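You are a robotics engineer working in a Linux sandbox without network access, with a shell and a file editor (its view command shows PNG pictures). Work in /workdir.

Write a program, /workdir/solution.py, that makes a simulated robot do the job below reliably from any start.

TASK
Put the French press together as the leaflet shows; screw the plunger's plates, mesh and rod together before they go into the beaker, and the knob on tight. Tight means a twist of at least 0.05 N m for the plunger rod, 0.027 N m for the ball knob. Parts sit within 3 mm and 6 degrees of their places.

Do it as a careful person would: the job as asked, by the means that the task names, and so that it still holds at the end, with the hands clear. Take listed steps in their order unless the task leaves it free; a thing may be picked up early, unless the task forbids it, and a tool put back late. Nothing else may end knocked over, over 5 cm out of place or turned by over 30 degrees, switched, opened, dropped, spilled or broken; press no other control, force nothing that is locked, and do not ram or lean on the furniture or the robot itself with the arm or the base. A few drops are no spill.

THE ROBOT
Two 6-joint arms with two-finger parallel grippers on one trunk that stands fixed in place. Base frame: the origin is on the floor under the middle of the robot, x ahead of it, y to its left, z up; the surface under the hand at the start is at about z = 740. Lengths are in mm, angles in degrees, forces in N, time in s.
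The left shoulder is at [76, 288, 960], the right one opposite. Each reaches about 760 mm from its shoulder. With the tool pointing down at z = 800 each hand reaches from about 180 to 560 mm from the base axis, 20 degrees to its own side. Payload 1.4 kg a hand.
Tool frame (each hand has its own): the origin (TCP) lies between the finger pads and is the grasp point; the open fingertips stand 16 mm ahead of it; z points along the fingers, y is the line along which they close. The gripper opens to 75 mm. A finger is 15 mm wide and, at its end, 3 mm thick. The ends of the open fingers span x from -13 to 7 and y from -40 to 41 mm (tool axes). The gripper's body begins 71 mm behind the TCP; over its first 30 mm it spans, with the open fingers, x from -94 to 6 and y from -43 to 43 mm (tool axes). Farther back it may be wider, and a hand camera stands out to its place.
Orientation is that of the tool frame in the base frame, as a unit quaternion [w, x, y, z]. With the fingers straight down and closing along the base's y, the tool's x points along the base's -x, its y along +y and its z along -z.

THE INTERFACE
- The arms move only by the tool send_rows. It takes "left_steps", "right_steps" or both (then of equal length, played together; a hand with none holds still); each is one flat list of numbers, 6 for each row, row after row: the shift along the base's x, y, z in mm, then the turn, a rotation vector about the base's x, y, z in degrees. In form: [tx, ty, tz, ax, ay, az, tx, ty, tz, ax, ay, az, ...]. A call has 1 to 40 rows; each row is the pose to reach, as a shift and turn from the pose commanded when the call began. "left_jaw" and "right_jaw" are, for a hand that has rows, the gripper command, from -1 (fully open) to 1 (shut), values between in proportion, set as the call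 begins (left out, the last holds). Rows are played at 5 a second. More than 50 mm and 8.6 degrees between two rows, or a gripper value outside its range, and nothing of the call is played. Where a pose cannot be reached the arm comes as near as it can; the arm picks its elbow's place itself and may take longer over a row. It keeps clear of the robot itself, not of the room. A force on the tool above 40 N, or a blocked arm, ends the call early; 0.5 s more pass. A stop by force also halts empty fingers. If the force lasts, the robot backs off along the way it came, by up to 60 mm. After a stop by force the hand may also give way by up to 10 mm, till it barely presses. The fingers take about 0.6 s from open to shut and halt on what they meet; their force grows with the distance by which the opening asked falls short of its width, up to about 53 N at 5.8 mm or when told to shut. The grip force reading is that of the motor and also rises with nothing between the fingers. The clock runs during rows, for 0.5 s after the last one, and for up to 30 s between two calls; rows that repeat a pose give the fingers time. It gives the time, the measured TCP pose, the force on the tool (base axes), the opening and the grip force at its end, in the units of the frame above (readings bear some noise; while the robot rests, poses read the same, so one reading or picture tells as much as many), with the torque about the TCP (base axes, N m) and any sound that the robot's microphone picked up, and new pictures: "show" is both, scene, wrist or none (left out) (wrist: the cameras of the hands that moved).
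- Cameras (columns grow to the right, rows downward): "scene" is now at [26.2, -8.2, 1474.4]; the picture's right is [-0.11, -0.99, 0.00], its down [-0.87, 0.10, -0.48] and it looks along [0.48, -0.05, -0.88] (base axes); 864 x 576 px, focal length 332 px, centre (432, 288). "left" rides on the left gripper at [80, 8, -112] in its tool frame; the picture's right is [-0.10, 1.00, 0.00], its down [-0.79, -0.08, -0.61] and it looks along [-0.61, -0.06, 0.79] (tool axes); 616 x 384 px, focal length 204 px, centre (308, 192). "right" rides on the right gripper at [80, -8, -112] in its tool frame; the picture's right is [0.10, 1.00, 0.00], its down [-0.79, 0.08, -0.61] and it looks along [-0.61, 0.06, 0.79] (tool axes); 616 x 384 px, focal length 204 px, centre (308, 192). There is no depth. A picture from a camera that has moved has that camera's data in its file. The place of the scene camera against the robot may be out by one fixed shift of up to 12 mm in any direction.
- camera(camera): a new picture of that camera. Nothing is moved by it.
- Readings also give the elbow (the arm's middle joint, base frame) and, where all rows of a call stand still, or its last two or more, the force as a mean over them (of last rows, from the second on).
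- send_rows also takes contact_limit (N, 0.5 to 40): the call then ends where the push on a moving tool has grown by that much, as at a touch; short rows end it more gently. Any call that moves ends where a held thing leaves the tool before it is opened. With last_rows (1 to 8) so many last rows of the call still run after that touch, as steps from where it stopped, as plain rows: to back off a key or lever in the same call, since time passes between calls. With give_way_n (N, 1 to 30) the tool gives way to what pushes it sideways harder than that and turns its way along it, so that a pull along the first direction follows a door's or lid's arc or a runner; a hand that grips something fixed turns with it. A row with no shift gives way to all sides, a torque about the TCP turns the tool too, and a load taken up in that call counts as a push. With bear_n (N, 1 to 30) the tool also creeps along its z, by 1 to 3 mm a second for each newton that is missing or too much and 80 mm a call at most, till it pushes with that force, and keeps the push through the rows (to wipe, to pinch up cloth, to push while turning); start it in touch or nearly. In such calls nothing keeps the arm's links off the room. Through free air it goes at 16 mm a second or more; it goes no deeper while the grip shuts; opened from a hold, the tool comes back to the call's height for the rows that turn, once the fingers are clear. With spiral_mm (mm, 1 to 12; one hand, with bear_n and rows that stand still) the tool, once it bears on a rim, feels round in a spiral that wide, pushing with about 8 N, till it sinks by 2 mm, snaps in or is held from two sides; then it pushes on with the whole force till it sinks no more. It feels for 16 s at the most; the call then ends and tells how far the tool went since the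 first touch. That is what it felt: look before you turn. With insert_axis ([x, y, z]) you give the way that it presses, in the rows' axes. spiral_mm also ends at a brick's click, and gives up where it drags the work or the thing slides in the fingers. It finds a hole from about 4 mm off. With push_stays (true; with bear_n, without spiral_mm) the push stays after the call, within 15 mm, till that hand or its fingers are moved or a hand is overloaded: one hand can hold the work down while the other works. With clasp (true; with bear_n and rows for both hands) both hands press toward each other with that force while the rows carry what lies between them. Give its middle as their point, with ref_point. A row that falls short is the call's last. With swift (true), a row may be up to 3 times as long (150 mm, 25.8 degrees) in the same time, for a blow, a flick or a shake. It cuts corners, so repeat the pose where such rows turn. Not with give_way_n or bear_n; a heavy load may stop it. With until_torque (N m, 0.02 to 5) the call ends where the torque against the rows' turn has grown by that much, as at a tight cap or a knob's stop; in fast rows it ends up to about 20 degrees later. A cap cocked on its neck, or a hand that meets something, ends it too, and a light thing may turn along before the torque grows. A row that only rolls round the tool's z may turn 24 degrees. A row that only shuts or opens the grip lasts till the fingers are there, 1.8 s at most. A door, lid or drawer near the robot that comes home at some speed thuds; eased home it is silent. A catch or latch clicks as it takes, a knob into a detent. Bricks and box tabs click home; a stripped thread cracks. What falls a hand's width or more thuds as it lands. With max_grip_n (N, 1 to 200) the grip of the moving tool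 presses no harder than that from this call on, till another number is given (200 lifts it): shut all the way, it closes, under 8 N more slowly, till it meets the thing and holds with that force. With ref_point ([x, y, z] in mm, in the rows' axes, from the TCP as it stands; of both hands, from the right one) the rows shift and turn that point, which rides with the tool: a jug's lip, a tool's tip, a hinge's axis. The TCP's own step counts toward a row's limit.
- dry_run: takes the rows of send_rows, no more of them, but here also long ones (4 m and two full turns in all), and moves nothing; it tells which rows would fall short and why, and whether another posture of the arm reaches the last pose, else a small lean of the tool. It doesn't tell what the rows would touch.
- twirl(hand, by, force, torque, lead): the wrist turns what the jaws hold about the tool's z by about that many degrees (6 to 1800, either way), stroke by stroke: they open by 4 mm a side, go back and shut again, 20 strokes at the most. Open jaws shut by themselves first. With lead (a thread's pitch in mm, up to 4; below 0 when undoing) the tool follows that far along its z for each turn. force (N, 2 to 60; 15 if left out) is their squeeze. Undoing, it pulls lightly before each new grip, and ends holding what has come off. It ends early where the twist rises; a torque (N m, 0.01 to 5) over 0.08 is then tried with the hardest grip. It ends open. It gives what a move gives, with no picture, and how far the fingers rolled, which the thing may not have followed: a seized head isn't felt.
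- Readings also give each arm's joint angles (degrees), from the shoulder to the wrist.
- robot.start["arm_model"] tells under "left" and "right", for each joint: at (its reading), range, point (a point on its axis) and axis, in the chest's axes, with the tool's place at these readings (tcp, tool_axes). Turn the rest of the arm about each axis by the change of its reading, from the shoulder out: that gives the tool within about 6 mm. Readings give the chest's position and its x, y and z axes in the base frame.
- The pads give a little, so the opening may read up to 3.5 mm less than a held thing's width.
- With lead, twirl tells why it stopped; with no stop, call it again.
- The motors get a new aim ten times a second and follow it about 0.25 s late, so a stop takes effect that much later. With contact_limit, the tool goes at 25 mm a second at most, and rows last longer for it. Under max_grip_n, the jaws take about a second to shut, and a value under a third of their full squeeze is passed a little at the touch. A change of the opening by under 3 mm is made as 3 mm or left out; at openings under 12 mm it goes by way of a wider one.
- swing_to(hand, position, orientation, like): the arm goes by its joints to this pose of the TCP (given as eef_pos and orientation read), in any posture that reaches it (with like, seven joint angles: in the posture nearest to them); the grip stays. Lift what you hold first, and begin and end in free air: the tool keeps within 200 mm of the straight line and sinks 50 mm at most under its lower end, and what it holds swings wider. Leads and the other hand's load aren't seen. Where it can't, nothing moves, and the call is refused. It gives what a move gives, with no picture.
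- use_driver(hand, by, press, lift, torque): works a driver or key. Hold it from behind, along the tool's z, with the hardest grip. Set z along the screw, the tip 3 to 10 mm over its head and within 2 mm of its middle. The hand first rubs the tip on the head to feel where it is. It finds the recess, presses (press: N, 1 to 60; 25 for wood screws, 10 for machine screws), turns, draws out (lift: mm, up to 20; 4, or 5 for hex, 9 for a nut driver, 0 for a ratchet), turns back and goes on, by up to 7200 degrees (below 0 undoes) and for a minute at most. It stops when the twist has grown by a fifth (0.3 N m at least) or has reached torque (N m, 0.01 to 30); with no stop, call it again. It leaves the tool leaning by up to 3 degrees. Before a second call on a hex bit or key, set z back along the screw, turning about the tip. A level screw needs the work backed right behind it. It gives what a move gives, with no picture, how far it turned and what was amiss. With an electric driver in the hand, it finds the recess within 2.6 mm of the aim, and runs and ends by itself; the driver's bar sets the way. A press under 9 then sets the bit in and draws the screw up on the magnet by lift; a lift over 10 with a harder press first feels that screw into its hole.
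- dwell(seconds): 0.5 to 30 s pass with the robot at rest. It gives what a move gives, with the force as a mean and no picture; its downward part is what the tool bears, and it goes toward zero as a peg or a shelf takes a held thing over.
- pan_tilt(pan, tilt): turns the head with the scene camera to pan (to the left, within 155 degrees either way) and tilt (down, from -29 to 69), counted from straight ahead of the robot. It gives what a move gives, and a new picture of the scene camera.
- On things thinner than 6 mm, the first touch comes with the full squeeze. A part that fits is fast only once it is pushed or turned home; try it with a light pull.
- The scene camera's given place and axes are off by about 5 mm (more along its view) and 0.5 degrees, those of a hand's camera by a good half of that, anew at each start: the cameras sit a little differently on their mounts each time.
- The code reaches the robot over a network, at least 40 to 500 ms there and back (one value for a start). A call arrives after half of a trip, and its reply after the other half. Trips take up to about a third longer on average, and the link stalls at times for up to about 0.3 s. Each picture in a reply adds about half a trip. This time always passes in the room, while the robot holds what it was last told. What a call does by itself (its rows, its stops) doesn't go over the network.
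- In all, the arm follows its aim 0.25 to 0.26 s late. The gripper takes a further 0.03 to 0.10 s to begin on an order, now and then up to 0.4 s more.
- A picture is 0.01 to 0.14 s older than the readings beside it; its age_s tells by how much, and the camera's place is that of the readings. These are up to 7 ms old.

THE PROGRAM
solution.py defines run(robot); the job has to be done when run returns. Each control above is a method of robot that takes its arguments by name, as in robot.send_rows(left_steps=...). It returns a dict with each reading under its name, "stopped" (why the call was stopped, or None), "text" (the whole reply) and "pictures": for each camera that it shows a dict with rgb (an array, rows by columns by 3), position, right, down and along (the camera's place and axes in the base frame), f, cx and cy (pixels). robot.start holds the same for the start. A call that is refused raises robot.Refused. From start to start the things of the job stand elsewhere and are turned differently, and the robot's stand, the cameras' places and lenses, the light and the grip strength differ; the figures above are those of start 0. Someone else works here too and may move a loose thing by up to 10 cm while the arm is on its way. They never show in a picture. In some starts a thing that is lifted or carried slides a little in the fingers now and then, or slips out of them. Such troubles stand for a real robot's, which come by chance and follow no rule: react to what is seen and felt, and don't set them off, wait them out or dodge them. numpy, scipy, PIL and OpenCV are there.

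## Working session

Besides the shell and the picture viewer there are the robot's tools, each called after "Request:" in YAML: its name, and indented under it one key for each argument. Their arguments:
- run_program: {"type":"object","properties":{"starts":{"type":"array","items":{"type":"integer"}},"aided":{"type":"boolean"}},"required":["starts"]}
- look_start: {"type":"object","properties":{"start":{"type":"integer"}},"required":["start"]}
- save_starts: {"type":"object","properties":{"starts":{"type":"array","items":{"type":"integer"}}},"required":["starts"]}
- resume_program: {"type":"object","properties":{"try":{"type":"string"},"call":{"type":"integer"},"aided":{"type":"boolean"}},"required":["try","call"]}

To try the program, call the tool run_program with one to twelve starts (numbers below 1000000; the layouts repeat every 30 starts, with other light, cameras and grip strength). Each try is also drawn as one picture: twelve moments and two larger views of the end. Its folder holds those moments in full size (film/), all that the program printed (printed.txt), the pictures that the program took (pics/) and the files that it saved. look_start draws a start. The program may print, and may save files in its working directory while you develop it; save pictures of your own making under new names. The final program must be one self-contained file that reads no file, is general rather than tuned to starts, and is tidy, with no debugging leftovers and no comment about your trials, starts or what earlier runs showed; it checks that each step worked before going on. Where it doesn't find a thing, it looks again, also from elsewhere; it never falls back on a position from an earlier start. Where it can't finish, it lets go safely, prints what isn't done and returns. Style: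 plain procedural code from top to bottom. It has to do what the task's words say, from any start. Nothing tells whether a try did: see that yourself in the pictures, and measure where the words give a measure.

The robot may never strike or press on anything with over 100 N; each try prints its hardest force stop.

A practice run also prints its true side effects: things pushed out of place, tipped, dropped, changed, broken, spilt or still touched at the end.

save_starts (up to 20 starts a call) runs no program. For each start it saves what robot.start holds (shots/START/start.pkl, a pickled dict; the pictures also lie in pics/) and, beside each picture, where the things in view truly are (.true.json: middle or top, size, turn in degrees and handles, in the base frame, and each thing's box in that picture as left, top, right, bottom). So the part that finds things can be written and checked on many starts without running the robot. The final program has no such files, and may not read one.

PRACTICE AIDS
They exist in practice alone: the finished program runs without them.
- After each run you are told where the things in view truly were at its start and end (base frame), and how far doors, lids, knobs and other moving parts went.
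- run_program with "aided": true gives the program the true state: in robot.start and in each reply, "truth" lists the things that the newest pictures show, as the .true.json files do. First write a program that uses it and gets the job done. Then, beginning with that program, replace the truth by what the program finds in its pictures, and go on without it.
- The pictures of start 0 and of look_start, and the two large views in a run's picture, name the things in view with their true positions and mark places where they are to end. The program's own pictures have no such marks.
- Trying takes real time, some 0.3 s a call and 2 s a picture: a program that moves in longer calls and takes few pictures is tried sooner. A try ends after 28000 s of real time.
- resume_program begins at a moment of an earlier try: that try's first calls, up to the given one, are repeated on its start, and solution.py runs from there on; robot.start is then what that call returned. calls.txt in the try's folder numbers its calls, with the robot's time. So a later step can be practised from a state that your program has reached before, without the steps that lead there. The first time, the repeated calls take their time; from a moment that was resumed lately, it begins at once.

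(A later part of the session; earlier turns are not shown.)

```bash
cd /workdir && ls && wc -l src/* exp/* tools/*
```

```text
exp
pics
runs
shots
solution.py
src
start0
tools
view
    79 src/10_geometry.py
   118 src/20_shapes.py
   148 src/30_vision.py
   102 src/40_arm.py
    91 src/50_motion.py
    97 src/60_survey.py
    86 src/70_skills.py
    33 exp/e1.py
    48 exp/e2.py
    24 exp/e3.py
    17 exp/e4.py
     1 exp/state.py
     3 tools/L
     5 tools/build.py
    33 tools/bundle.py
    38 tools/dev.py
    40 tools/fingers.py
    67 tools/hooks.py
    36 tools/kin.py
    49 tools/lib.py
    15 tools/mont.py
    90 tools/ref010.pkl
    47 tools/rings.py
    32 tools/sag.py
    18 tools/sag2.py
    11 tools/show.py
    29 tools/side.py
     3 tools/state.py
    13 tools/tab.py
    60 tools/trayfit.py
  1433 total
```

```bash
cd /workdir && cat src/10_geometry.py src/20_shapes.py src/30_vision.py
```

```text
import cv2
import numpy as np
from scipy.optimize import least_squares
from scipy.spatial.transform import Rotation

UP = np.array([0.0, 0.0, 1.0])
TABLE = 740.0


class Trouble(Exception):
    """A step can't be done."""


# ---------------------------------------------------------------- poses (4 x 4, mm and degrees)

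def rotation(turn):
    return cv2.Rodrigues(np.radians(np.asarray(turn, float)))[0]


def turn_of(matrix):
    return Rotation.from_matrix(matrix[:3, :3]).as_rotvec(degrees=True)


def pose(place=(0, 0, 0), axes=np.eye(3)):
    result = np.eye(4)
    result[:3, :3], result[:3, 3] = axes, place
    return result


def inverse(frame):
    return pose(-frame[:3, :3].T @ frame[:3, 3], frame[:3, :3].T)


def carry(frame, points):
    return np.asarray(points, float) @ frame[:3, :3].T + frame[:3, 3]


def shifted(frame, shift):
    return pose(shift) @ frame


def turned(frame, turn, about):
    axes = rotation(turn)
    return pose(about - axes @ about, axes) @ frame


def unit(vectors):
    return vectors / (np.linalg.norm(vectors, axis=-1, keepdims=True) + 1e-12)


def length(vector):
    return float(np.linalg.norm(vector))


def heading(vector):
    return float(np.degrees(np.arctan2(vector[1], vector[0])))


def level(angle):
    return np.array([np.cos(np.radians(angle)), np.sin(np.radians(angle)), 0.0])


def wrapped(angle, period=360):
    return (angle + period / 2) % period - period / 2


def tool_axes(yaw, pitch=0.0):
    """Fingers down, then swung forward by pitch toward the heading yaw."""
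    return rotation(UP * yaw) @ rotation([0, -pitch, 0]) @ np.diag([-1.0, 1.0, -1.0])


def righting(axis):
    """The turn that makes this axis upright."""
    return unit(np.cross(axis, UP)) * lean(axis)


def lean(axis):
    return float(np.degrees(np.arccos(np.clip(axis[2], -1, 1))))


# ---------------------------------------------------------------- the shapes of the things

def lathe(*sections, smooth=(), faint=(), holes=(0, 0, 0, 0), clear=False):
    """A round thing from its half sections: (radius, height) corners, anticlockwise.

    Smooth corners show only in its outline, faint ones not at all; a clear thing hides nothing.
    holes: their number, their ring's radius, their own radius and their height."""
    solid = np.zeros((700, 200), np.uint8)
    sections = [np.array(section, float) for section in sections]
    for section in sections:
        cv2.fillPoly(solid, [np.round(section * 4).astype(np.int32)], 1)
    solid = cv2.erode(solid, np.ones((3, 3), np.uint8)) * (not clear)
    corners = np.vstack(sections)
    return dict(sections=sections, solid=solid, smooth=smooth, faint=faint, holes=holes,
                radius=corners[:, 0].max(), height=corners[:, 1].max())


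def arc(radius, middle, first, last):
    return [(radius * np.cos(a), middle + radius * np.sin(a)) for a in np.radians(np.linspace(first, last, 9))]


DOME = [(25, 20.6), (20, 23), (15, 25), (10, 26.3)]
BALL = arc(13.35, 12.5, -58, 90)
FRAME = lathe([(0, 0), (37, 0), (34, 10), (34, 28), (33, 28), (30.8, 26.3), (30.8, 10), (0, 10)],
              [(30.8, 79.5), (34, 79.5), (34, 98), (33, 98), (30.8, 96.3)], smooth=[(33, 28), (33, 98)])
BEAKER = lathe([(0, 0), (30, 0), (30, 125), (0, 125)], [(0, 3), (27, 3)], clear=True)
PLATE = lathe([(0, 0), (25, 0), (25, 10), (3, 10), (3, 28), (1.8, 30), (0, 30)],
              smooth=[(3, 10), (3, 28), (1.8, 30)], faint=[(25, 0)], holes=(6, 15.5, 4.05, 10))
MESH = lathe([(3.8, 2), (6, 0), (23, 0), (25.6, 1.2), (23, 2.2)], faint=[(6, 0), (23, 0), (23, 2.2)])
SPRING = lathe([(3.5, 6), (6, 0), (26, 0), (21.8, 6)], faint=[(6, 0), (26, 0)], holes=(10, 14.4, 2.4, 6))
ROD = lathe([(0, 0), (7, 0), (7, 27.5), (3, 32), (3, 153), (1.6, 155), (0, 155)], smooth=[(3, 32), (3, 153), (1.6, 155)])
COLLAR = lathe([(21, 0), (26, 0), (26, 16.5), (29.75, 16.5), (29.75, 25), (22.5, 25), (21, 23.6)], smooth=[(22.5, 25)])
LID = lathe([(3.4, 27), (3.4, 0), (20, 0), (20, 7), (29.7, 7), (29.7, 16), *DOME], smooth=DOME)
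KNOB = lathe([(0, 1), *BALL], smooth=BALL)
TRAY = dict(radius=137.0, height=14.0)

# The left hand's open fingers in its tool frame; the right hand is its mirror image.
FINGER_EDGES = np.array([[[-9.3, -37.5, 9.4], [-37.4, -37.5, -30.3]], [[-6.3, 37.5, 16.4], [-36.2, 37.5, -30.7]],
                         [[5.0, -42.2, 10.2], [5.0, -44.8, -3.8]], [[5.0, -45.9, -10.3], [5.0, -55.8, -33.9]],
                         [[5.0, 41.1, 13.1], [5.0, 44.3, -4.1]], [[5.0, 45.8, -11.4], [5.0, 58.6, -42.0]]])
FINGER_CORNERS = np.array([[5, 0, 18], [5, 4, 18], [-6, 0, 17], [-50, 0, -50], [5, 23, -45], [5, 26, -66], [5, 0, -66]], float)
PALM_CORNERS = np.array([[5, 62, -58], [5, -64, -58], [-8, 62, -110], [-8, -62, -110]], float)


def tray_edges(eye):
    """Points and directions on the outline of a tray, whose rim is rounded, as seen from eye."""
    along, rounding = np.arange(-86.0, 87, 4)[:, None], 4.7
    points, directions = [], []
    for side in (0, 90, 180, 270):
        outward, beyond = level(side), eye @ level(side) - 100
        middle = (100 - rounding) * outward + UP * (rounding if beyond > 0 else TRAY["height"] - rounding)
        points.append(middle + rounding * unit(eye[2] * outward - beyond * UP) + along * level(side + 90))
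        directions.append(np.tile(level(side + 90), (len(along), 1)))
    return np.vstack(points), np.vstack(directions)


def circle(radius, spacing):
    """Points on a level circle, and its directions there."""
    angles = np.linspace(0, 2 * np.pi, max(8, int(2 * np.pi * radius / spacing)), endpoint=False)
    spokes = np.c_[np.cos(angles), np.sin(angles), 0 * angles]
    return radius * spokes, np.cross(UP, spokes)


def round_edges(shape, eye, spacing):
    """Points and directions on the creases and the outline of a round thing, as seen from eye."""
    edges = []
    eye_radius, eye_angle = length(eye[:2]), np.arctan2(eye[1], eye[0])
    for section in shape["sections"]:
        sides = np.roll(section, -1, 0) - section
        for k, (radius, height) in enumerate(section):
            if (radius, height) in shape["faint"]:
                continue
            grazing = [(sides[j, 1] * radius + sides[j, 0] * (eye[2] - height), sides[j, 1]) for j in (k - 1, k)]
            if radius > 0:
                points, directions = circle(radius, spacing)
                before, after = (b * points @ eye / radius > a for a, b in grazing)
                shown = (before != after) | ((radius, height) not in shape["smooth"])
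                edges.append((points[shown] + UP * height, directions[shown]))
            (a, b), following = grazing[1], tuple(section[(k + 1) % len(section)])
            if abs(a) < abs(b) * eye_radius and radius + following[0] > 0 and following not in shape["faint"]:
                count = max(1, round(length(sides[k]) / spacing))
                line = section[k] + (np.arange(count)[:, None] + 0.5) / count * sides[k]
                for angle in eye_angle + np.arccos(a / b / eye_radius) * np.array([1, -1]):
                    spread = np.array([[np.cos(angle), np.sin(angle), 0], UP])
                    edges.append((line @ spread, np.tile(unit(sides[k]) @ spread, (count, 1))))
    count, ring, radius, height = shape["holes"]
    for k in range(count):
        points, directions = circle(radius, spacing)
        edges.append((points + ring * level(360 * k / count) + UP * height, directions))
    return [np.vstack(column) for column in zip(*edges)]


def hides(shape, frame, points, eye):
    """Which points this round thing hides from eye."""
    back = inverse(frame)
    points, eye = carry(back, points), carry(back, eye)
    rays = points[:, None] + unit(eye - points)[:, None] * np.arange(1.0, 200, 1.5)[:, None]
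    radius, height = np.hypot(rays[..., 0], rays[..., 1]) * 4, rays[..., 2] * 4
    rows, columns = shape["solid"].shape
    cells = shape["solid"][np.clip(height + 0.5, 0, rows - 1).astype(int), np.clip(radius + 0.5, 0, columns - 1).astype(int)]
    return (cells * (height > 0)).any(1)


def edges_of(shape, frame, view, others=()):
    """The edges of a thing that nothing else of the job hides, in its own axes."""
    eye = view["camera"][:3, 3]
    own_eye = carry(inverse(frame), eye)
    if shape is TRAY:
        return tray_edges(own_eye)
    if "points" in shape:
        return shape["points"], shape["directions"]
    points, directions = round_edges(shape, own_eye, 2.5 * length(own_eye - UP * shape["height"] / 2) / view["f"])
    seen = np.ones(len(points), bool)
    for other, other_frame in [(shape, frame), *others]:
        seen &= ~hides(other, other_frame, carry(frame, points), eye)
    return points[seen], directions[seen]


# ---------------------------------------------------------------- fitting shapes to pictures

TINT = 1.5  # how much more a change of colour counts for an edge than one of brightness


def camera_of(picture):
    return pose(picture["position"], np.array([picture["right"], picture["down"], picture["along"]], float).T)


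def view_of(picture, camera):
    """A picture with its camera's pose and a map of the directions of its edges."""
    image = cv2.GaussianBlur(np.asarray(picture["rgb"], np.float32), (0, 0), 0.7)
    tinted = image + TINT * (image - image.mean(2, keepdims=True))
    smooth = cv2.GaussianBlur(tinted, (0, 0), 0.7)
    slope = (cv2.Sobel(smooth, -1, 1, 0) + 1j * cv2.Sobel(smooth, -1, 0, 1)) / 8
    power = (np.abs(slope) ** 2).sum(2)
    grain = float(np.percentile(power, 35)) + 0.1
    field = (slope ** 2).sum(2) / (power + 8 * grain + 1.5)
    return dict(image=image, tinted=tinted, field=field, grain=grain ** 0.5, camera=camera, f=picture["f"],
                centre=np.array([picture["cx"], picture["cy"]]) - 0.5, open=np.ones(image.shape[:2], bool))


def project(view, points):
    local = carry(inverse(view["camera"]), points)
    return local[..., :2] / np.maximum(local[..., 2:], 1.0) * view["f"] + view["centre"]


def on_level(view, pixels, height):
    """Where the rays through these pixels meet the level at this height."""
    flat = (np.asarray(pixels, float) - view["centre"]) / view["f"]
    rays = np.concatenate([flat, np.ones_like(flat[..., :1])], -1) @ view["camera"][:3, :3].T
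    eye = view["camera"][:3, 3]
    return eye + rays * (height - eye[2]) / np.minimum(rays[..., 2:], -1e-3)


def pixel_values(layer, pixels):
    """The layer at these pixels, and zero outside it."""
    x, y = np.moveaxis(np.round(pixels).astype(int), -1, 0)
    inside = (x > 2) & (y > 2) & (x < layer.shape[1] - 3) & (y < layer.shape[0] - 3)
    return layer[y * inside, x * inside] * inside


def colours_at(image, pixels):
    flat = np.asarray(pixels, np.float32).reshape(len(pixels), -1, 2)
    return cv2.remap(image, flat, None, cv2.INTER_CUBIC, borderMode=cv2.BORDER_REPLICATE).reshape(*pixels.shape[:-1], 3)


def in_sight(view, points, pixels):
    """Which points are in the picture and not behind the hand's own fingers."""
    seen = pixel_values(view["open"], pixels)
    if "fingers" in view:
        across = carry(inverse(view["tool"]), points)[..., 1]
        eye = carry(inverse(view["tool"]), view["camera"][:3, 3])[1]
        for side, mask in view["fingers"].items():
            behind = np.maximum(side * across, side * eye) > view["opening"] / 2 - 1
            seen &= ~(behind & pixel_values(mask, pixels))
    return seen


def edge_lines(view, frame, points, directions):
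    """The pixels of a thing's edge points, the normals of the edges there, and which are in sight."""
    placed = carry(frame, points)
    pixels = project(view, placed)
    along = unit(project(view, carry(frame, points + 0.1 * directions)) - pixels)
    return placed, pixels, along[:, ::-1] * [-1, 1], in_sight(view, placed, pixels)


def nearest_edges(view, pixels, normals, window):
    """How far along its normal the picture's edge lies from each pixel, and how plain it is."""
    steps = np.arange(-window - 1, window + 1.01, 0.5)
    along = normals[:, ::-1] * [-1, 1]
    grid = (pixels[:, None, None] + normals[:, None, None] * steps[:, None, None]
            + along[:, None, None] * np.array([-1.0, 0, 1])[:, None])
    profile = colours_at(view["tinted"], grid).mean(2)
    slope = np.linalg.norm(profile[:, 2:] - profile[:, :-2], axis=2)
    middle, steps = slope[:, 1:-1], steps[2:-2]
    peaks = (middle >= slope[:, :-2]) & (middle > slope[:, 2:])
    merit = peaks * np.sqrt(np.maximum(middle - view["grain"], 0)) * np.exp(-0.5 * (steps / (0.7 * window)) ** 2)
    rows, best = np.arange(len(pixels)), merit.argmax(1)
    before, top, after = slope[rows, best], slope[rows, best + 1], slope[rows, best + 2]
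    offsets = steps[best] + np.clip(0.25 * (after - before) / (2 * top - before - after + 1e-6), -0.5, 0.5)
    return offsets, (merit[rows, best] > 0) * top ** 2 / (top ** 2 + (4 * view["grain"] + 1) ** 2)


def fit(view, shape, frame, play, others=(), windows=(3, 2, 1.5, 1.5), expected=None):
    """Move a thing's pose till its edges lie on the picture's.

    play tells how far it may differ from the expected pose: three shifts and three turns.
    Gives the pose, the share of edge points that match, and their number."""
    expected = frame if expected is None else expected
    stiffness = 1 / np.maximum(np.asarray(play, float), 1e-3) ** 2
    for window in windows:
        points, directions = edges_of(shape, frame, view, others)
        if len(points) < 10:
            return frame, 0.0, 0
        _, pixels, normals, seen = edge_lines(view, frame, points, directions)
        if seen.sum() < 10:
            return frame, 0.0, 0
        points, pixels, normals = points[seen], pixels[seen], normals[seen]
        offsets, plain = nearest_edges(view, pixels, normals, window)
        targets = pixels + normals * offsets[:, None]
        for spread in (window / 2, window / 3, window / 4):
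            placed = carry(frame, points)
            pixels = project(view, placed)
            misses = np.sum((targets - pixels) * normals, 1)
            pull = np.stack([np.sum((project(view, placed + 0.01 * e) - pixels) * normals, 1) for e in np.eye(3)], 1) * 100
            slopes = np.c_[pull, np.radians(np.cross(placed - frame[:3, 3], pull))]
            weights = plain / (1 + (misses / spread) ** 2) ** 2
            astray = np.r_[frame[:3, 3] - expected[:3, 3], turn_of(frame @ inverse(expected))]
            step = np.linalg.solve(slopes.T * weights @ slopes + np.diag(stiffness), slopes.T @ (weights * misses) - stiffness * astray)
            frame = shifted(turned(frame, step[3:], frame[:3, 3]), step[:3])
    return frame, float(np.mean(plain * (np.abs(misses) < 0.7))), len(points)


def search(view, shape, frame, reach, others=(), axes=np.eye(3)[:2], count=4):
    """The likeliest poses of a thing among those shifted by up to reach along the two axes, and spun."""
    pixel = length(carry(frame, UP * shape["height"] / 2) - view["camera"][:3, 3]) / view["f"]
    tiles = int(np.ceil(reach / 25))
    half = reach / tiles
    line = np.linspace(-half, half, 2 * int(half / pixel / 1.2 + 1) + 1)
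    grid = np.stack(np.meshgrid(line, line), -1).reshape(-1, 2) @ axes
    holes = shape.get("holes", [0])[0]
    spins = np.arange(0, 360 / holes, 6) if holes else [0]
    found = []
    for i, j, spin in np.ndindex(tiles, tiles, len(spins)):
        tile = shifted(frame, (half * (2 * np.array([i, j]) + 1) - reach) @ axes) @ pose(axes=rotation(UP * spins[spin]))
        points, directions = edges_of(shape, tile, view, others)
        stride = len(points) // 120 + 1
        placed, _, normals, _ = edge_lines(view, tile, points[::stride], directions[::stride])
        placed = placed + grid[:, None]
        pixels = project(view, placed)
        seen = in_sight(view, placed, pixels)
        match = (pixel_values(view["field"], pixels) * (normals[:, 0] - 1j * normals[:, 1]) ** 2).real
        scores = (match * seen).sum(1) / (0.5 * seen.sum(1) + 0.5 * seen.shape[1] + 1)
        for _ in range(count):
            best = scores.argmax()
            found.append((scores[best], shifted(tile, grid[best])))
            scores[np.linalg.norm(grid - grid[best], axis=1) < 2.5 * pixel] = -1
    return [candidate for _, candidate in sorted(found, key=lambda item: -item[0])[:count]]


def locate(view, shape, frame, reach, play, others=(), axes=np.eye(3)[:2]):
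    """Search for a thing near a pose and fit it. Gives what fit gives."""
    fits = [fit(view, shape, candidate, play, others) for candidate in search(view, shape, frame, reach, others, axes)]
    most = max(result[2] for result in fits) + 1
    return max(fits, key=lambda result: result[1] * (1 + result[2] / most))
```

```bash
cd /workdir && cat src/40_arm.py src/50_motion.py src/60_survey.py
```

```text
# ---------------------------------------------------------------- the arms: readings and true poses

JOINTS = [0, 1, 3, 4, 5, 6]
SAG = np.array([0, 0.06, 0.05, 0.5, 1.7, 0])  # degrees for each N m of weight on a joint


def new_arm(robot, side):
    """All that is known about one arm."""
    start, model = robot.start, robot.start["arm_model"][side]
    arm = dict(robot=robot, side=side, sign=1 if side == "left" else -1, offsets=np.zeros(6), stand=np.eye(4), mount=np.eye(4),
               chest=pose(start["chest position"], np.array(start["chest axes"], float).T),
               tool=pose(model["tcp"], Rotation.from_matrix(np.array(model["tool_axes"]).T).as_matrix()),
               points=np.array(model["point"], float)[JOINTS], axes=unit(np.array(model["axis"], float)[JOINTS]),
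               at=np.array(model["at"], float)[JOINTS], limits=np.array(model["range"], float)[JOINTS])
    arm["shoulder"] = carry(arm["chest"], arm["points"][0])
    take_reading(arm, start)
    arm["aim"] = arm["joints"]
    arm["given_mount"] = inverse(chain(arm, arm["joints"])[0]) @ camera_of(start["pictures"][side])
    return arm


def chain(arm, joints):
    """The tool's pose at these joint angles, and a point on each joint's axis with its direction."""
    frame, points, axes = arm["chest"], [], []
    for point, axis, angle in zip(arm["points"], arm["axes"], joints - arm["at"]):
        points.append(carry(frame, point))
        axes.append(frame[:3, :3] @ axis)
        frame = frame @ turned(np.eye(4), axis * angle, point)
    return frame @ arm["tool"], np.array(points), np.array(axes)


def true_chain(arm, joints):
    """The same with the errors of the arm's stand, its joints' offsets and their sag under its weight."""
    tool, points, axes = chain(arm, joints)
    masses = [(1, 1.3, points[1:3].mean(0)), (2, 0.9, points[2:4].mean(0)), (3, 0.45, points[3:5].mean(0)),
              (4, 0.35, points[5]), (5, 0.8, carry(tool, [-35, 0, -95]))]
    torques = sum((np.arange(6) <= last) * np.sum(np.cross(place - points, -0.00981 * mass * UP) * axes, 1)
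                  for last, mass, place in masses)
    tool, points, axes = chain(arm, joints + arm["offsets"] + SAG * torques)
    return arm["stand"] @ tool, carry(arm["stand"], points), axes @ arm["stand"][:3, :3].T


def solve(arm, goal, joints, model=true_chain):
    """Joint readings near the given ones that bring the tool to goal, and by how much they miss it."""
    for _ in range(25):
        tool, points, axes = model(arm, joints)
        miss = np.r_[goal[:3, 3] - tool[:3, 3], 5 * turn_of(goal @ inverse(tool))]
        if length(miss) < 0.02:
            break
        slopes = np.c_[np.radians(np.cross(axes, tool[:3, 3] - points)), 5 * axes].T
        step = np.linalg.solve(slopes.T @ slopes + 0.01 * np.eye(6), slopes.T @ miss)
        joints = np.clip(joints + step * min(1, 25 / np.abs(step).max()), *arm["limits"].T)
    return joints, length(miss)


def take_reading(arm, reply):
    side = arm["side"]
    w, x, y, z = reply[side + "_orientation"]
    read = pose(reply[side + "_eef_pos"], Rotation.from_quat([x, y, z, w]).as_matrix())
    arm["joints"] = solve(arm, read, np.array(reply[side + "_joint angles"], float)[JOINTS], chain)[0]
    arm["opening"] = reply[side + "_opening"]
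    arm["force"] = np.array(reply[side + "_contact_force"], float)


def tool_pose(arm):
    return true_chain(arm, arm["joints"])[0]


def place_view(arm, view):
    view["tool"] = true_chain(arm, view["joints"])[0]
    view["camera"] = view["tool"] @ arm["mount"] @ arm["given_mount"]
    return view


def hand_view(arm, picture):
    """A hand camera's picture, with the true pose of the camera and the places of the fingers in it."""
    joints = solve(arm, camera_of(picture) @ inverse(arm["given_mount"]), arm["joints"], chain)[0]
    view = place_view(arm, dict(view_of(picture, None), joints=joints, opening=arm["opening"]))

    def covered(corners):
        mask = np.zeros(view["open"].shape, np.uint8)
        cv2.fillConvexPoly(mask, cv2.convexHull(project(view, carry(view["tool"], corners)).round().astype(np.int32)), 1)
        return cv2.dilate(mask, np.ones((5, 5), np.uint8)) > 0

    view["open"] = ~covered(PALM_CORNERS)
    view["fingers"] = {side: covered((FINGER_CORNERS + [0, arm["opening"] / 2, 0]) * [1, side, 1]) for side in (-1, 1)}
    return view


def fit_mount(arm, picture):
    """How the camera truly sits on the hand, from the open fingers in its picture; and how well they match."""
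    ends = (FINGER_EDGES + np.sign(FINGER_EDGES) * [0, (arm["opening"] - 75) / 2, 0]) * [1, arm["sign"], 1]
    lines = [np.linspace(a, b, int(length(b - a) / 2)) for a, b in ends]
    shape = dict(points=np.vstack(lines), directions=unit(np.vstack([np.gradient(line, axis=0) for line in lines])), height=0)
    view = view_of(picture, arm["given_mount"])
    across, along = view["camera"][:3, :2].T, view["camera"][:3, 2]
    play = [4, 4, 4, 0.2, 0.2, 0.2]
    fits = [locate(view, shape, pose(along * depth), 8, play, axes=across) for depth in (-8, -4, 0, 4, 8)]
    frame, match, _ = fit(view, shape, max(fits, key=lambda result: result[1])[0], play, expected=np.eye(4))
    return inverse(frame), match


# ---------------------------------------------------------------- moving

def send(arm, path, opening=None, look=False, **options):
    """Send the arm through these joint readings. Gives the reply, with a view if asked for."""
    side, reply = arm["side"], None
    if opening is not None:
        options[side + "_jaw"] = float(np.clip(1 - opening / 37.5, -1, 1))
    for first in range(0, len(path), 40):
        part, start = path[first:first + 40], chain(arm, arm["aim"])[0]
        goals = [chain(arm, joints)[0] for joints in part]
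        rows = [np.r_[goal[:3, 3] - start[:3, 3], turn_of(goal @ inverse(start))] for goal in goals]
        last = first + 40 >= len(path)
        reply = arm["robot"].send_rows(**{side + "_steps": np.round(rows, 3).ravel().tolist()}, **options,
                                       show="wrist" if look and last else "none")
        take_reading(arm, reply)
        arm["aim"] = part[-1]
        if reply["stopped"] or "out of reach" in reply["text"] or "bear_n" in options:
            arm["aim"] = arm["joints"]
        if reply["stopped"]:
            break
    if look:
        picture = reply.get("pictures", {}).get(side)
        reply["view"] = hand_view(arm, picture) if picture else look_now(arm)
    return reply


def look_now(arm):
    return hand_view(arm, arm["robot"].camera(camera=arm["side"])["pictures"][arm["side"]])


def aim_pose(arm):
    return true_chain(arm, arm["aim"])[0]


def path_to(arm, goals, step=36.0):
    """Joint readings along straight lines through these tool poses."""
    path, joints, start = [], arm["aim"], aim_pose(arm)
    for goal in goals:
        shift, turn = goal[:3, 3] - start[:3, 3], turn_of(goal @ inverse(start))
        count = int(np.ceil(max(length(shift) / step, length(turn) / 7, 1)))
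        for share in np.arange(1, count + 1) / count:
            joints = solve(arm, shifted(turned(start, turn * share, start[:3, 3]), shift * share), joints)[0]
            path.append(joints)
        start = goal
    return path


def move(arm, *goals, step=36.0, rest=1, **options):
    path = path_to(arm, goals, step)
    return send(arm, path + path[-1:] * rest, **options)


def bearing(arm, place):
    """The heading from the shoulder to a place."""
    return heading(np.asarray(place) - arm["shoulder"])


def reaches(arm, goal, spare=8.0):
    """Whether the tool can take this pose, and one a little higher and farther out."""
    toward = bearing(arm, goal[:3, 3])
    joints = np.array([-arm["sign"] * toward, 25, 80, 60, 90, 0])
    joints, miss = solve(arm, shifted(goal, spare * (level(toward) + UP)), joints)
    return miss < 0.1 and np.all(np.abs(joints[:, None] - arm["limits"]) > 2)


def least_pitch(arm, places, least=0.0, yaw=None):
    """The smallest forward pitch at which the hand reaches all these places."""
    for pitch in np.arange(least, 56, 3.0):
        if all(reaches(arm, pose(place, tool_axes(bearing(arm, place) if yaw is None else yaw, pitch))) for place in places):
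            return pitch
    return None


def facing(arm, place, pitch=None, twist=0.0):
    """The tool's pose at a place, facing away from the shoulder."""
    yaw = bearing(arm, place) + twist
    if pitch is None:
        pitch = least_pitch(arm, [place], yaw=yaw)
    if pitch is None:
        raise Trouble(f"the {arm['side']} hand doesn't reach {np.round(place)}")
    return pose(place, tool_axes(yaw, pitch))


def park(arm):
    """Bring the hand up and out to its own side."""
    now = aim_pose(arm)
    above = [now[0, 3], now[1, 3], max(now[2, 3], 975)]
    rise = [] if above[2] == now[2, 3] else [facing(arm, above)]
    move(arm, *rise, facing(arm, [270, 470 * arm["sign"], 985], 8), opening=75)


# ---------------------------------------------------------------- the first look round

def table_map(view, height=TABLE + 8):
    """The picture laid out on the table in cells of 2 mm, with the table's own colour as 1."""
    x, y = np.meshgrid(np.arange(120.0, 800, 2), np.arange(-660.0, 560, 2), indexing="ij")
    places = np.stack([x, y, np.full_like(x, height)], -1)
    pixels = project(view, places)
    seen = in_sight(view, places, pixels)
    colours = colours_at(view["image"], pixels)
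    brightness = colours.sum(2) * seen
    white = np.median(colours[brightness > np.percentile(brightness[seen], 60)], axis=0)
    return places, colours / white, seen


def find_tray(view, blue):
    """The pose of the blue or the teal tray in a picture, or None."""
    places, colours, seen = table_map(view)
    red, green, azure = np.moveaxis(colours, -1, 0)
    own = azure if blue else green
    mask = seen & ((own - red) / (own + red + 0.05) > 0.13) & ((azure > 1.1 * green) == blue)
    mask = cv2.morphologyEx(mask.astype(np.uint8), cv2.MORPH_OPEN, np.ones((3, 3), np.uint8))
    count, labels = cv2.connectedComponents(cv2.dilate(mask, np.ones((7, 7), np.uint8)))
    best, best_match = None, 0.55
    for label in range(1, count):
        cells = places[(labels == label) & (mask > 0)][:, :2].astype(np.float32)
        middle, size, angle = cv2.minAreaRect(cells)
        if 140 < min(size) and max(size) < 280:
            play = [30, 30, 30, 8, 8, 8] if "tool" in view else [30, 30, 8, 1, 1, 8]
            frame, match, points = fit(view, TRAY, pose([*middle, TABLE], rotation(UP * angle)), play, windows=(12, 12, 8, 5, 3, 2, 1.5))
            if match > best_match and points > 95:
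                best, best_match = frame, match
    return best


def tray_sighting(view, blue, expected):
    """The outline of a tray in a view: points on the tray, their pixels and the edge's normals. None if unseen."""
    seen = find_tray(view, blue)
    if seen is None:
        return None
    seen = seen @ pose(axes=rotation(UP * 90 * round((heading(expected[:2, 0]) - heading(seen[:2, 0])) / 90)))
    points, directions = edges_of(TRAY, seen, view)
    _, pixels, normals, shown = edge_lines(view, seen, points, directions)
    offsets, plain = nearest_edges(view, pixels, normals, 1.5)
    keep = np.flatnonzero(shown & (plain > 0.5) & (np.abs(offsets) < 0.8))[::3]
    return view, blue, points[keep], (pixels + normals * offsets[:, None])[keep], normals[keep]


def fit_arm(arm, sightings, trays):
    """Set the arm's errors so that the trays lie flat and in one place in all sightings. Gives those places."""
    def apply(values):
        arm["offsets"] = values[:6]
        arm["stand"] = shifted(turned(np.eye(4), [0, values[9], 0], np.array([350, 0, 900])), values[6:9])
        return [pose([x, y, TABLE], rotation(UP * yaw)) for x, y, yaw in values[10:].reshape(2, 3)]

    def misses(values):
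        places, result = apply(values), [values[:10] / [1.5, 2, 2, 4, 3, 4, 20, 20, 4, 1], (values[10:] - first) / 15]
        for view, blue, points, pixels, normals in sightings:
            place_view(arm, view)
            result += [np.arcsinh(np.sum((project(view, carry(places[blue], points)) - pixels) * normals, 1)) / 2,
                       (view["tool"] - chain(arm, view["joints"])[0])[:3, 3] / 12]
        return np.concatenate(result)

    first = np.ravel([[*tray[:2, 3], heading(tray[:2, 0])] for tray in trays])
    return apply(least_squares(misses, np.r_[np.zeros(10), first], method="lm", ftol=1e-4, max_nfev=500).x)


def calibrate(arm, trays):
    """Find the camera's seat and the arm's errors from pictures of the teal and the blue tray.

    Gives the trays' poses as this hand sees them, and the views."""
    own = int(arm["side"] == "left")
    middle = trays[own][:3, 3] + 215 * UP
    stands = [(middle - back * level(bearing(arm, middle) + twist), twist)
              for back, twist in [(130, 0), (105, 35), (105, -35), (-20, 0), (150, 20), (60, -20), (60, 20)]]
    between = np.array([330, (trays[0][1, 3] + trays[1][1, 3]) / 2, TABLE + 220])
    stands.insert(4, (between, 40 * arm["sign"]))
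    sightings, views, best_mount = [], [], 0.0
    for place, twist in stands:
        picture = move(arm, facing(arm, place, twist=twist), rest=2, look=True, opening=75)["pictures"][arm["side"]]
        mount, match = fit_mount(arm, picture) if best_mount < 0.9 else (None, 0)
        if match > best_mount:
            arm["mount"], best_mount = mount, match
        views.append(hand_view(arm, picture))
        sightings += filter(None, (tray_sighting(views[-1], blue, trays[blue]) for blue in (0, 1)))
        enough = len(views) >= 5 and sum(sighting[1] == own for sighting in sightings) >= 3 and best_mount > 0.8
        if sightings and (enough or len(views) == 1):
            trays = fit_arm(arm, sightings, trays)
        if enough:
            return trays, [place_view(arm, view) for view in views]
    raise Trouble(f"the {arm['side']} hand's camera doesn't see its tray or its fingers well enough")


def scene_view(robot, pan=0, tilt=55):
    picture = robot.pan_tilt(pan=pan, tilt=tilt)["pictures"]["scene"]
    return view_of(picture, camera_of(picture))
```

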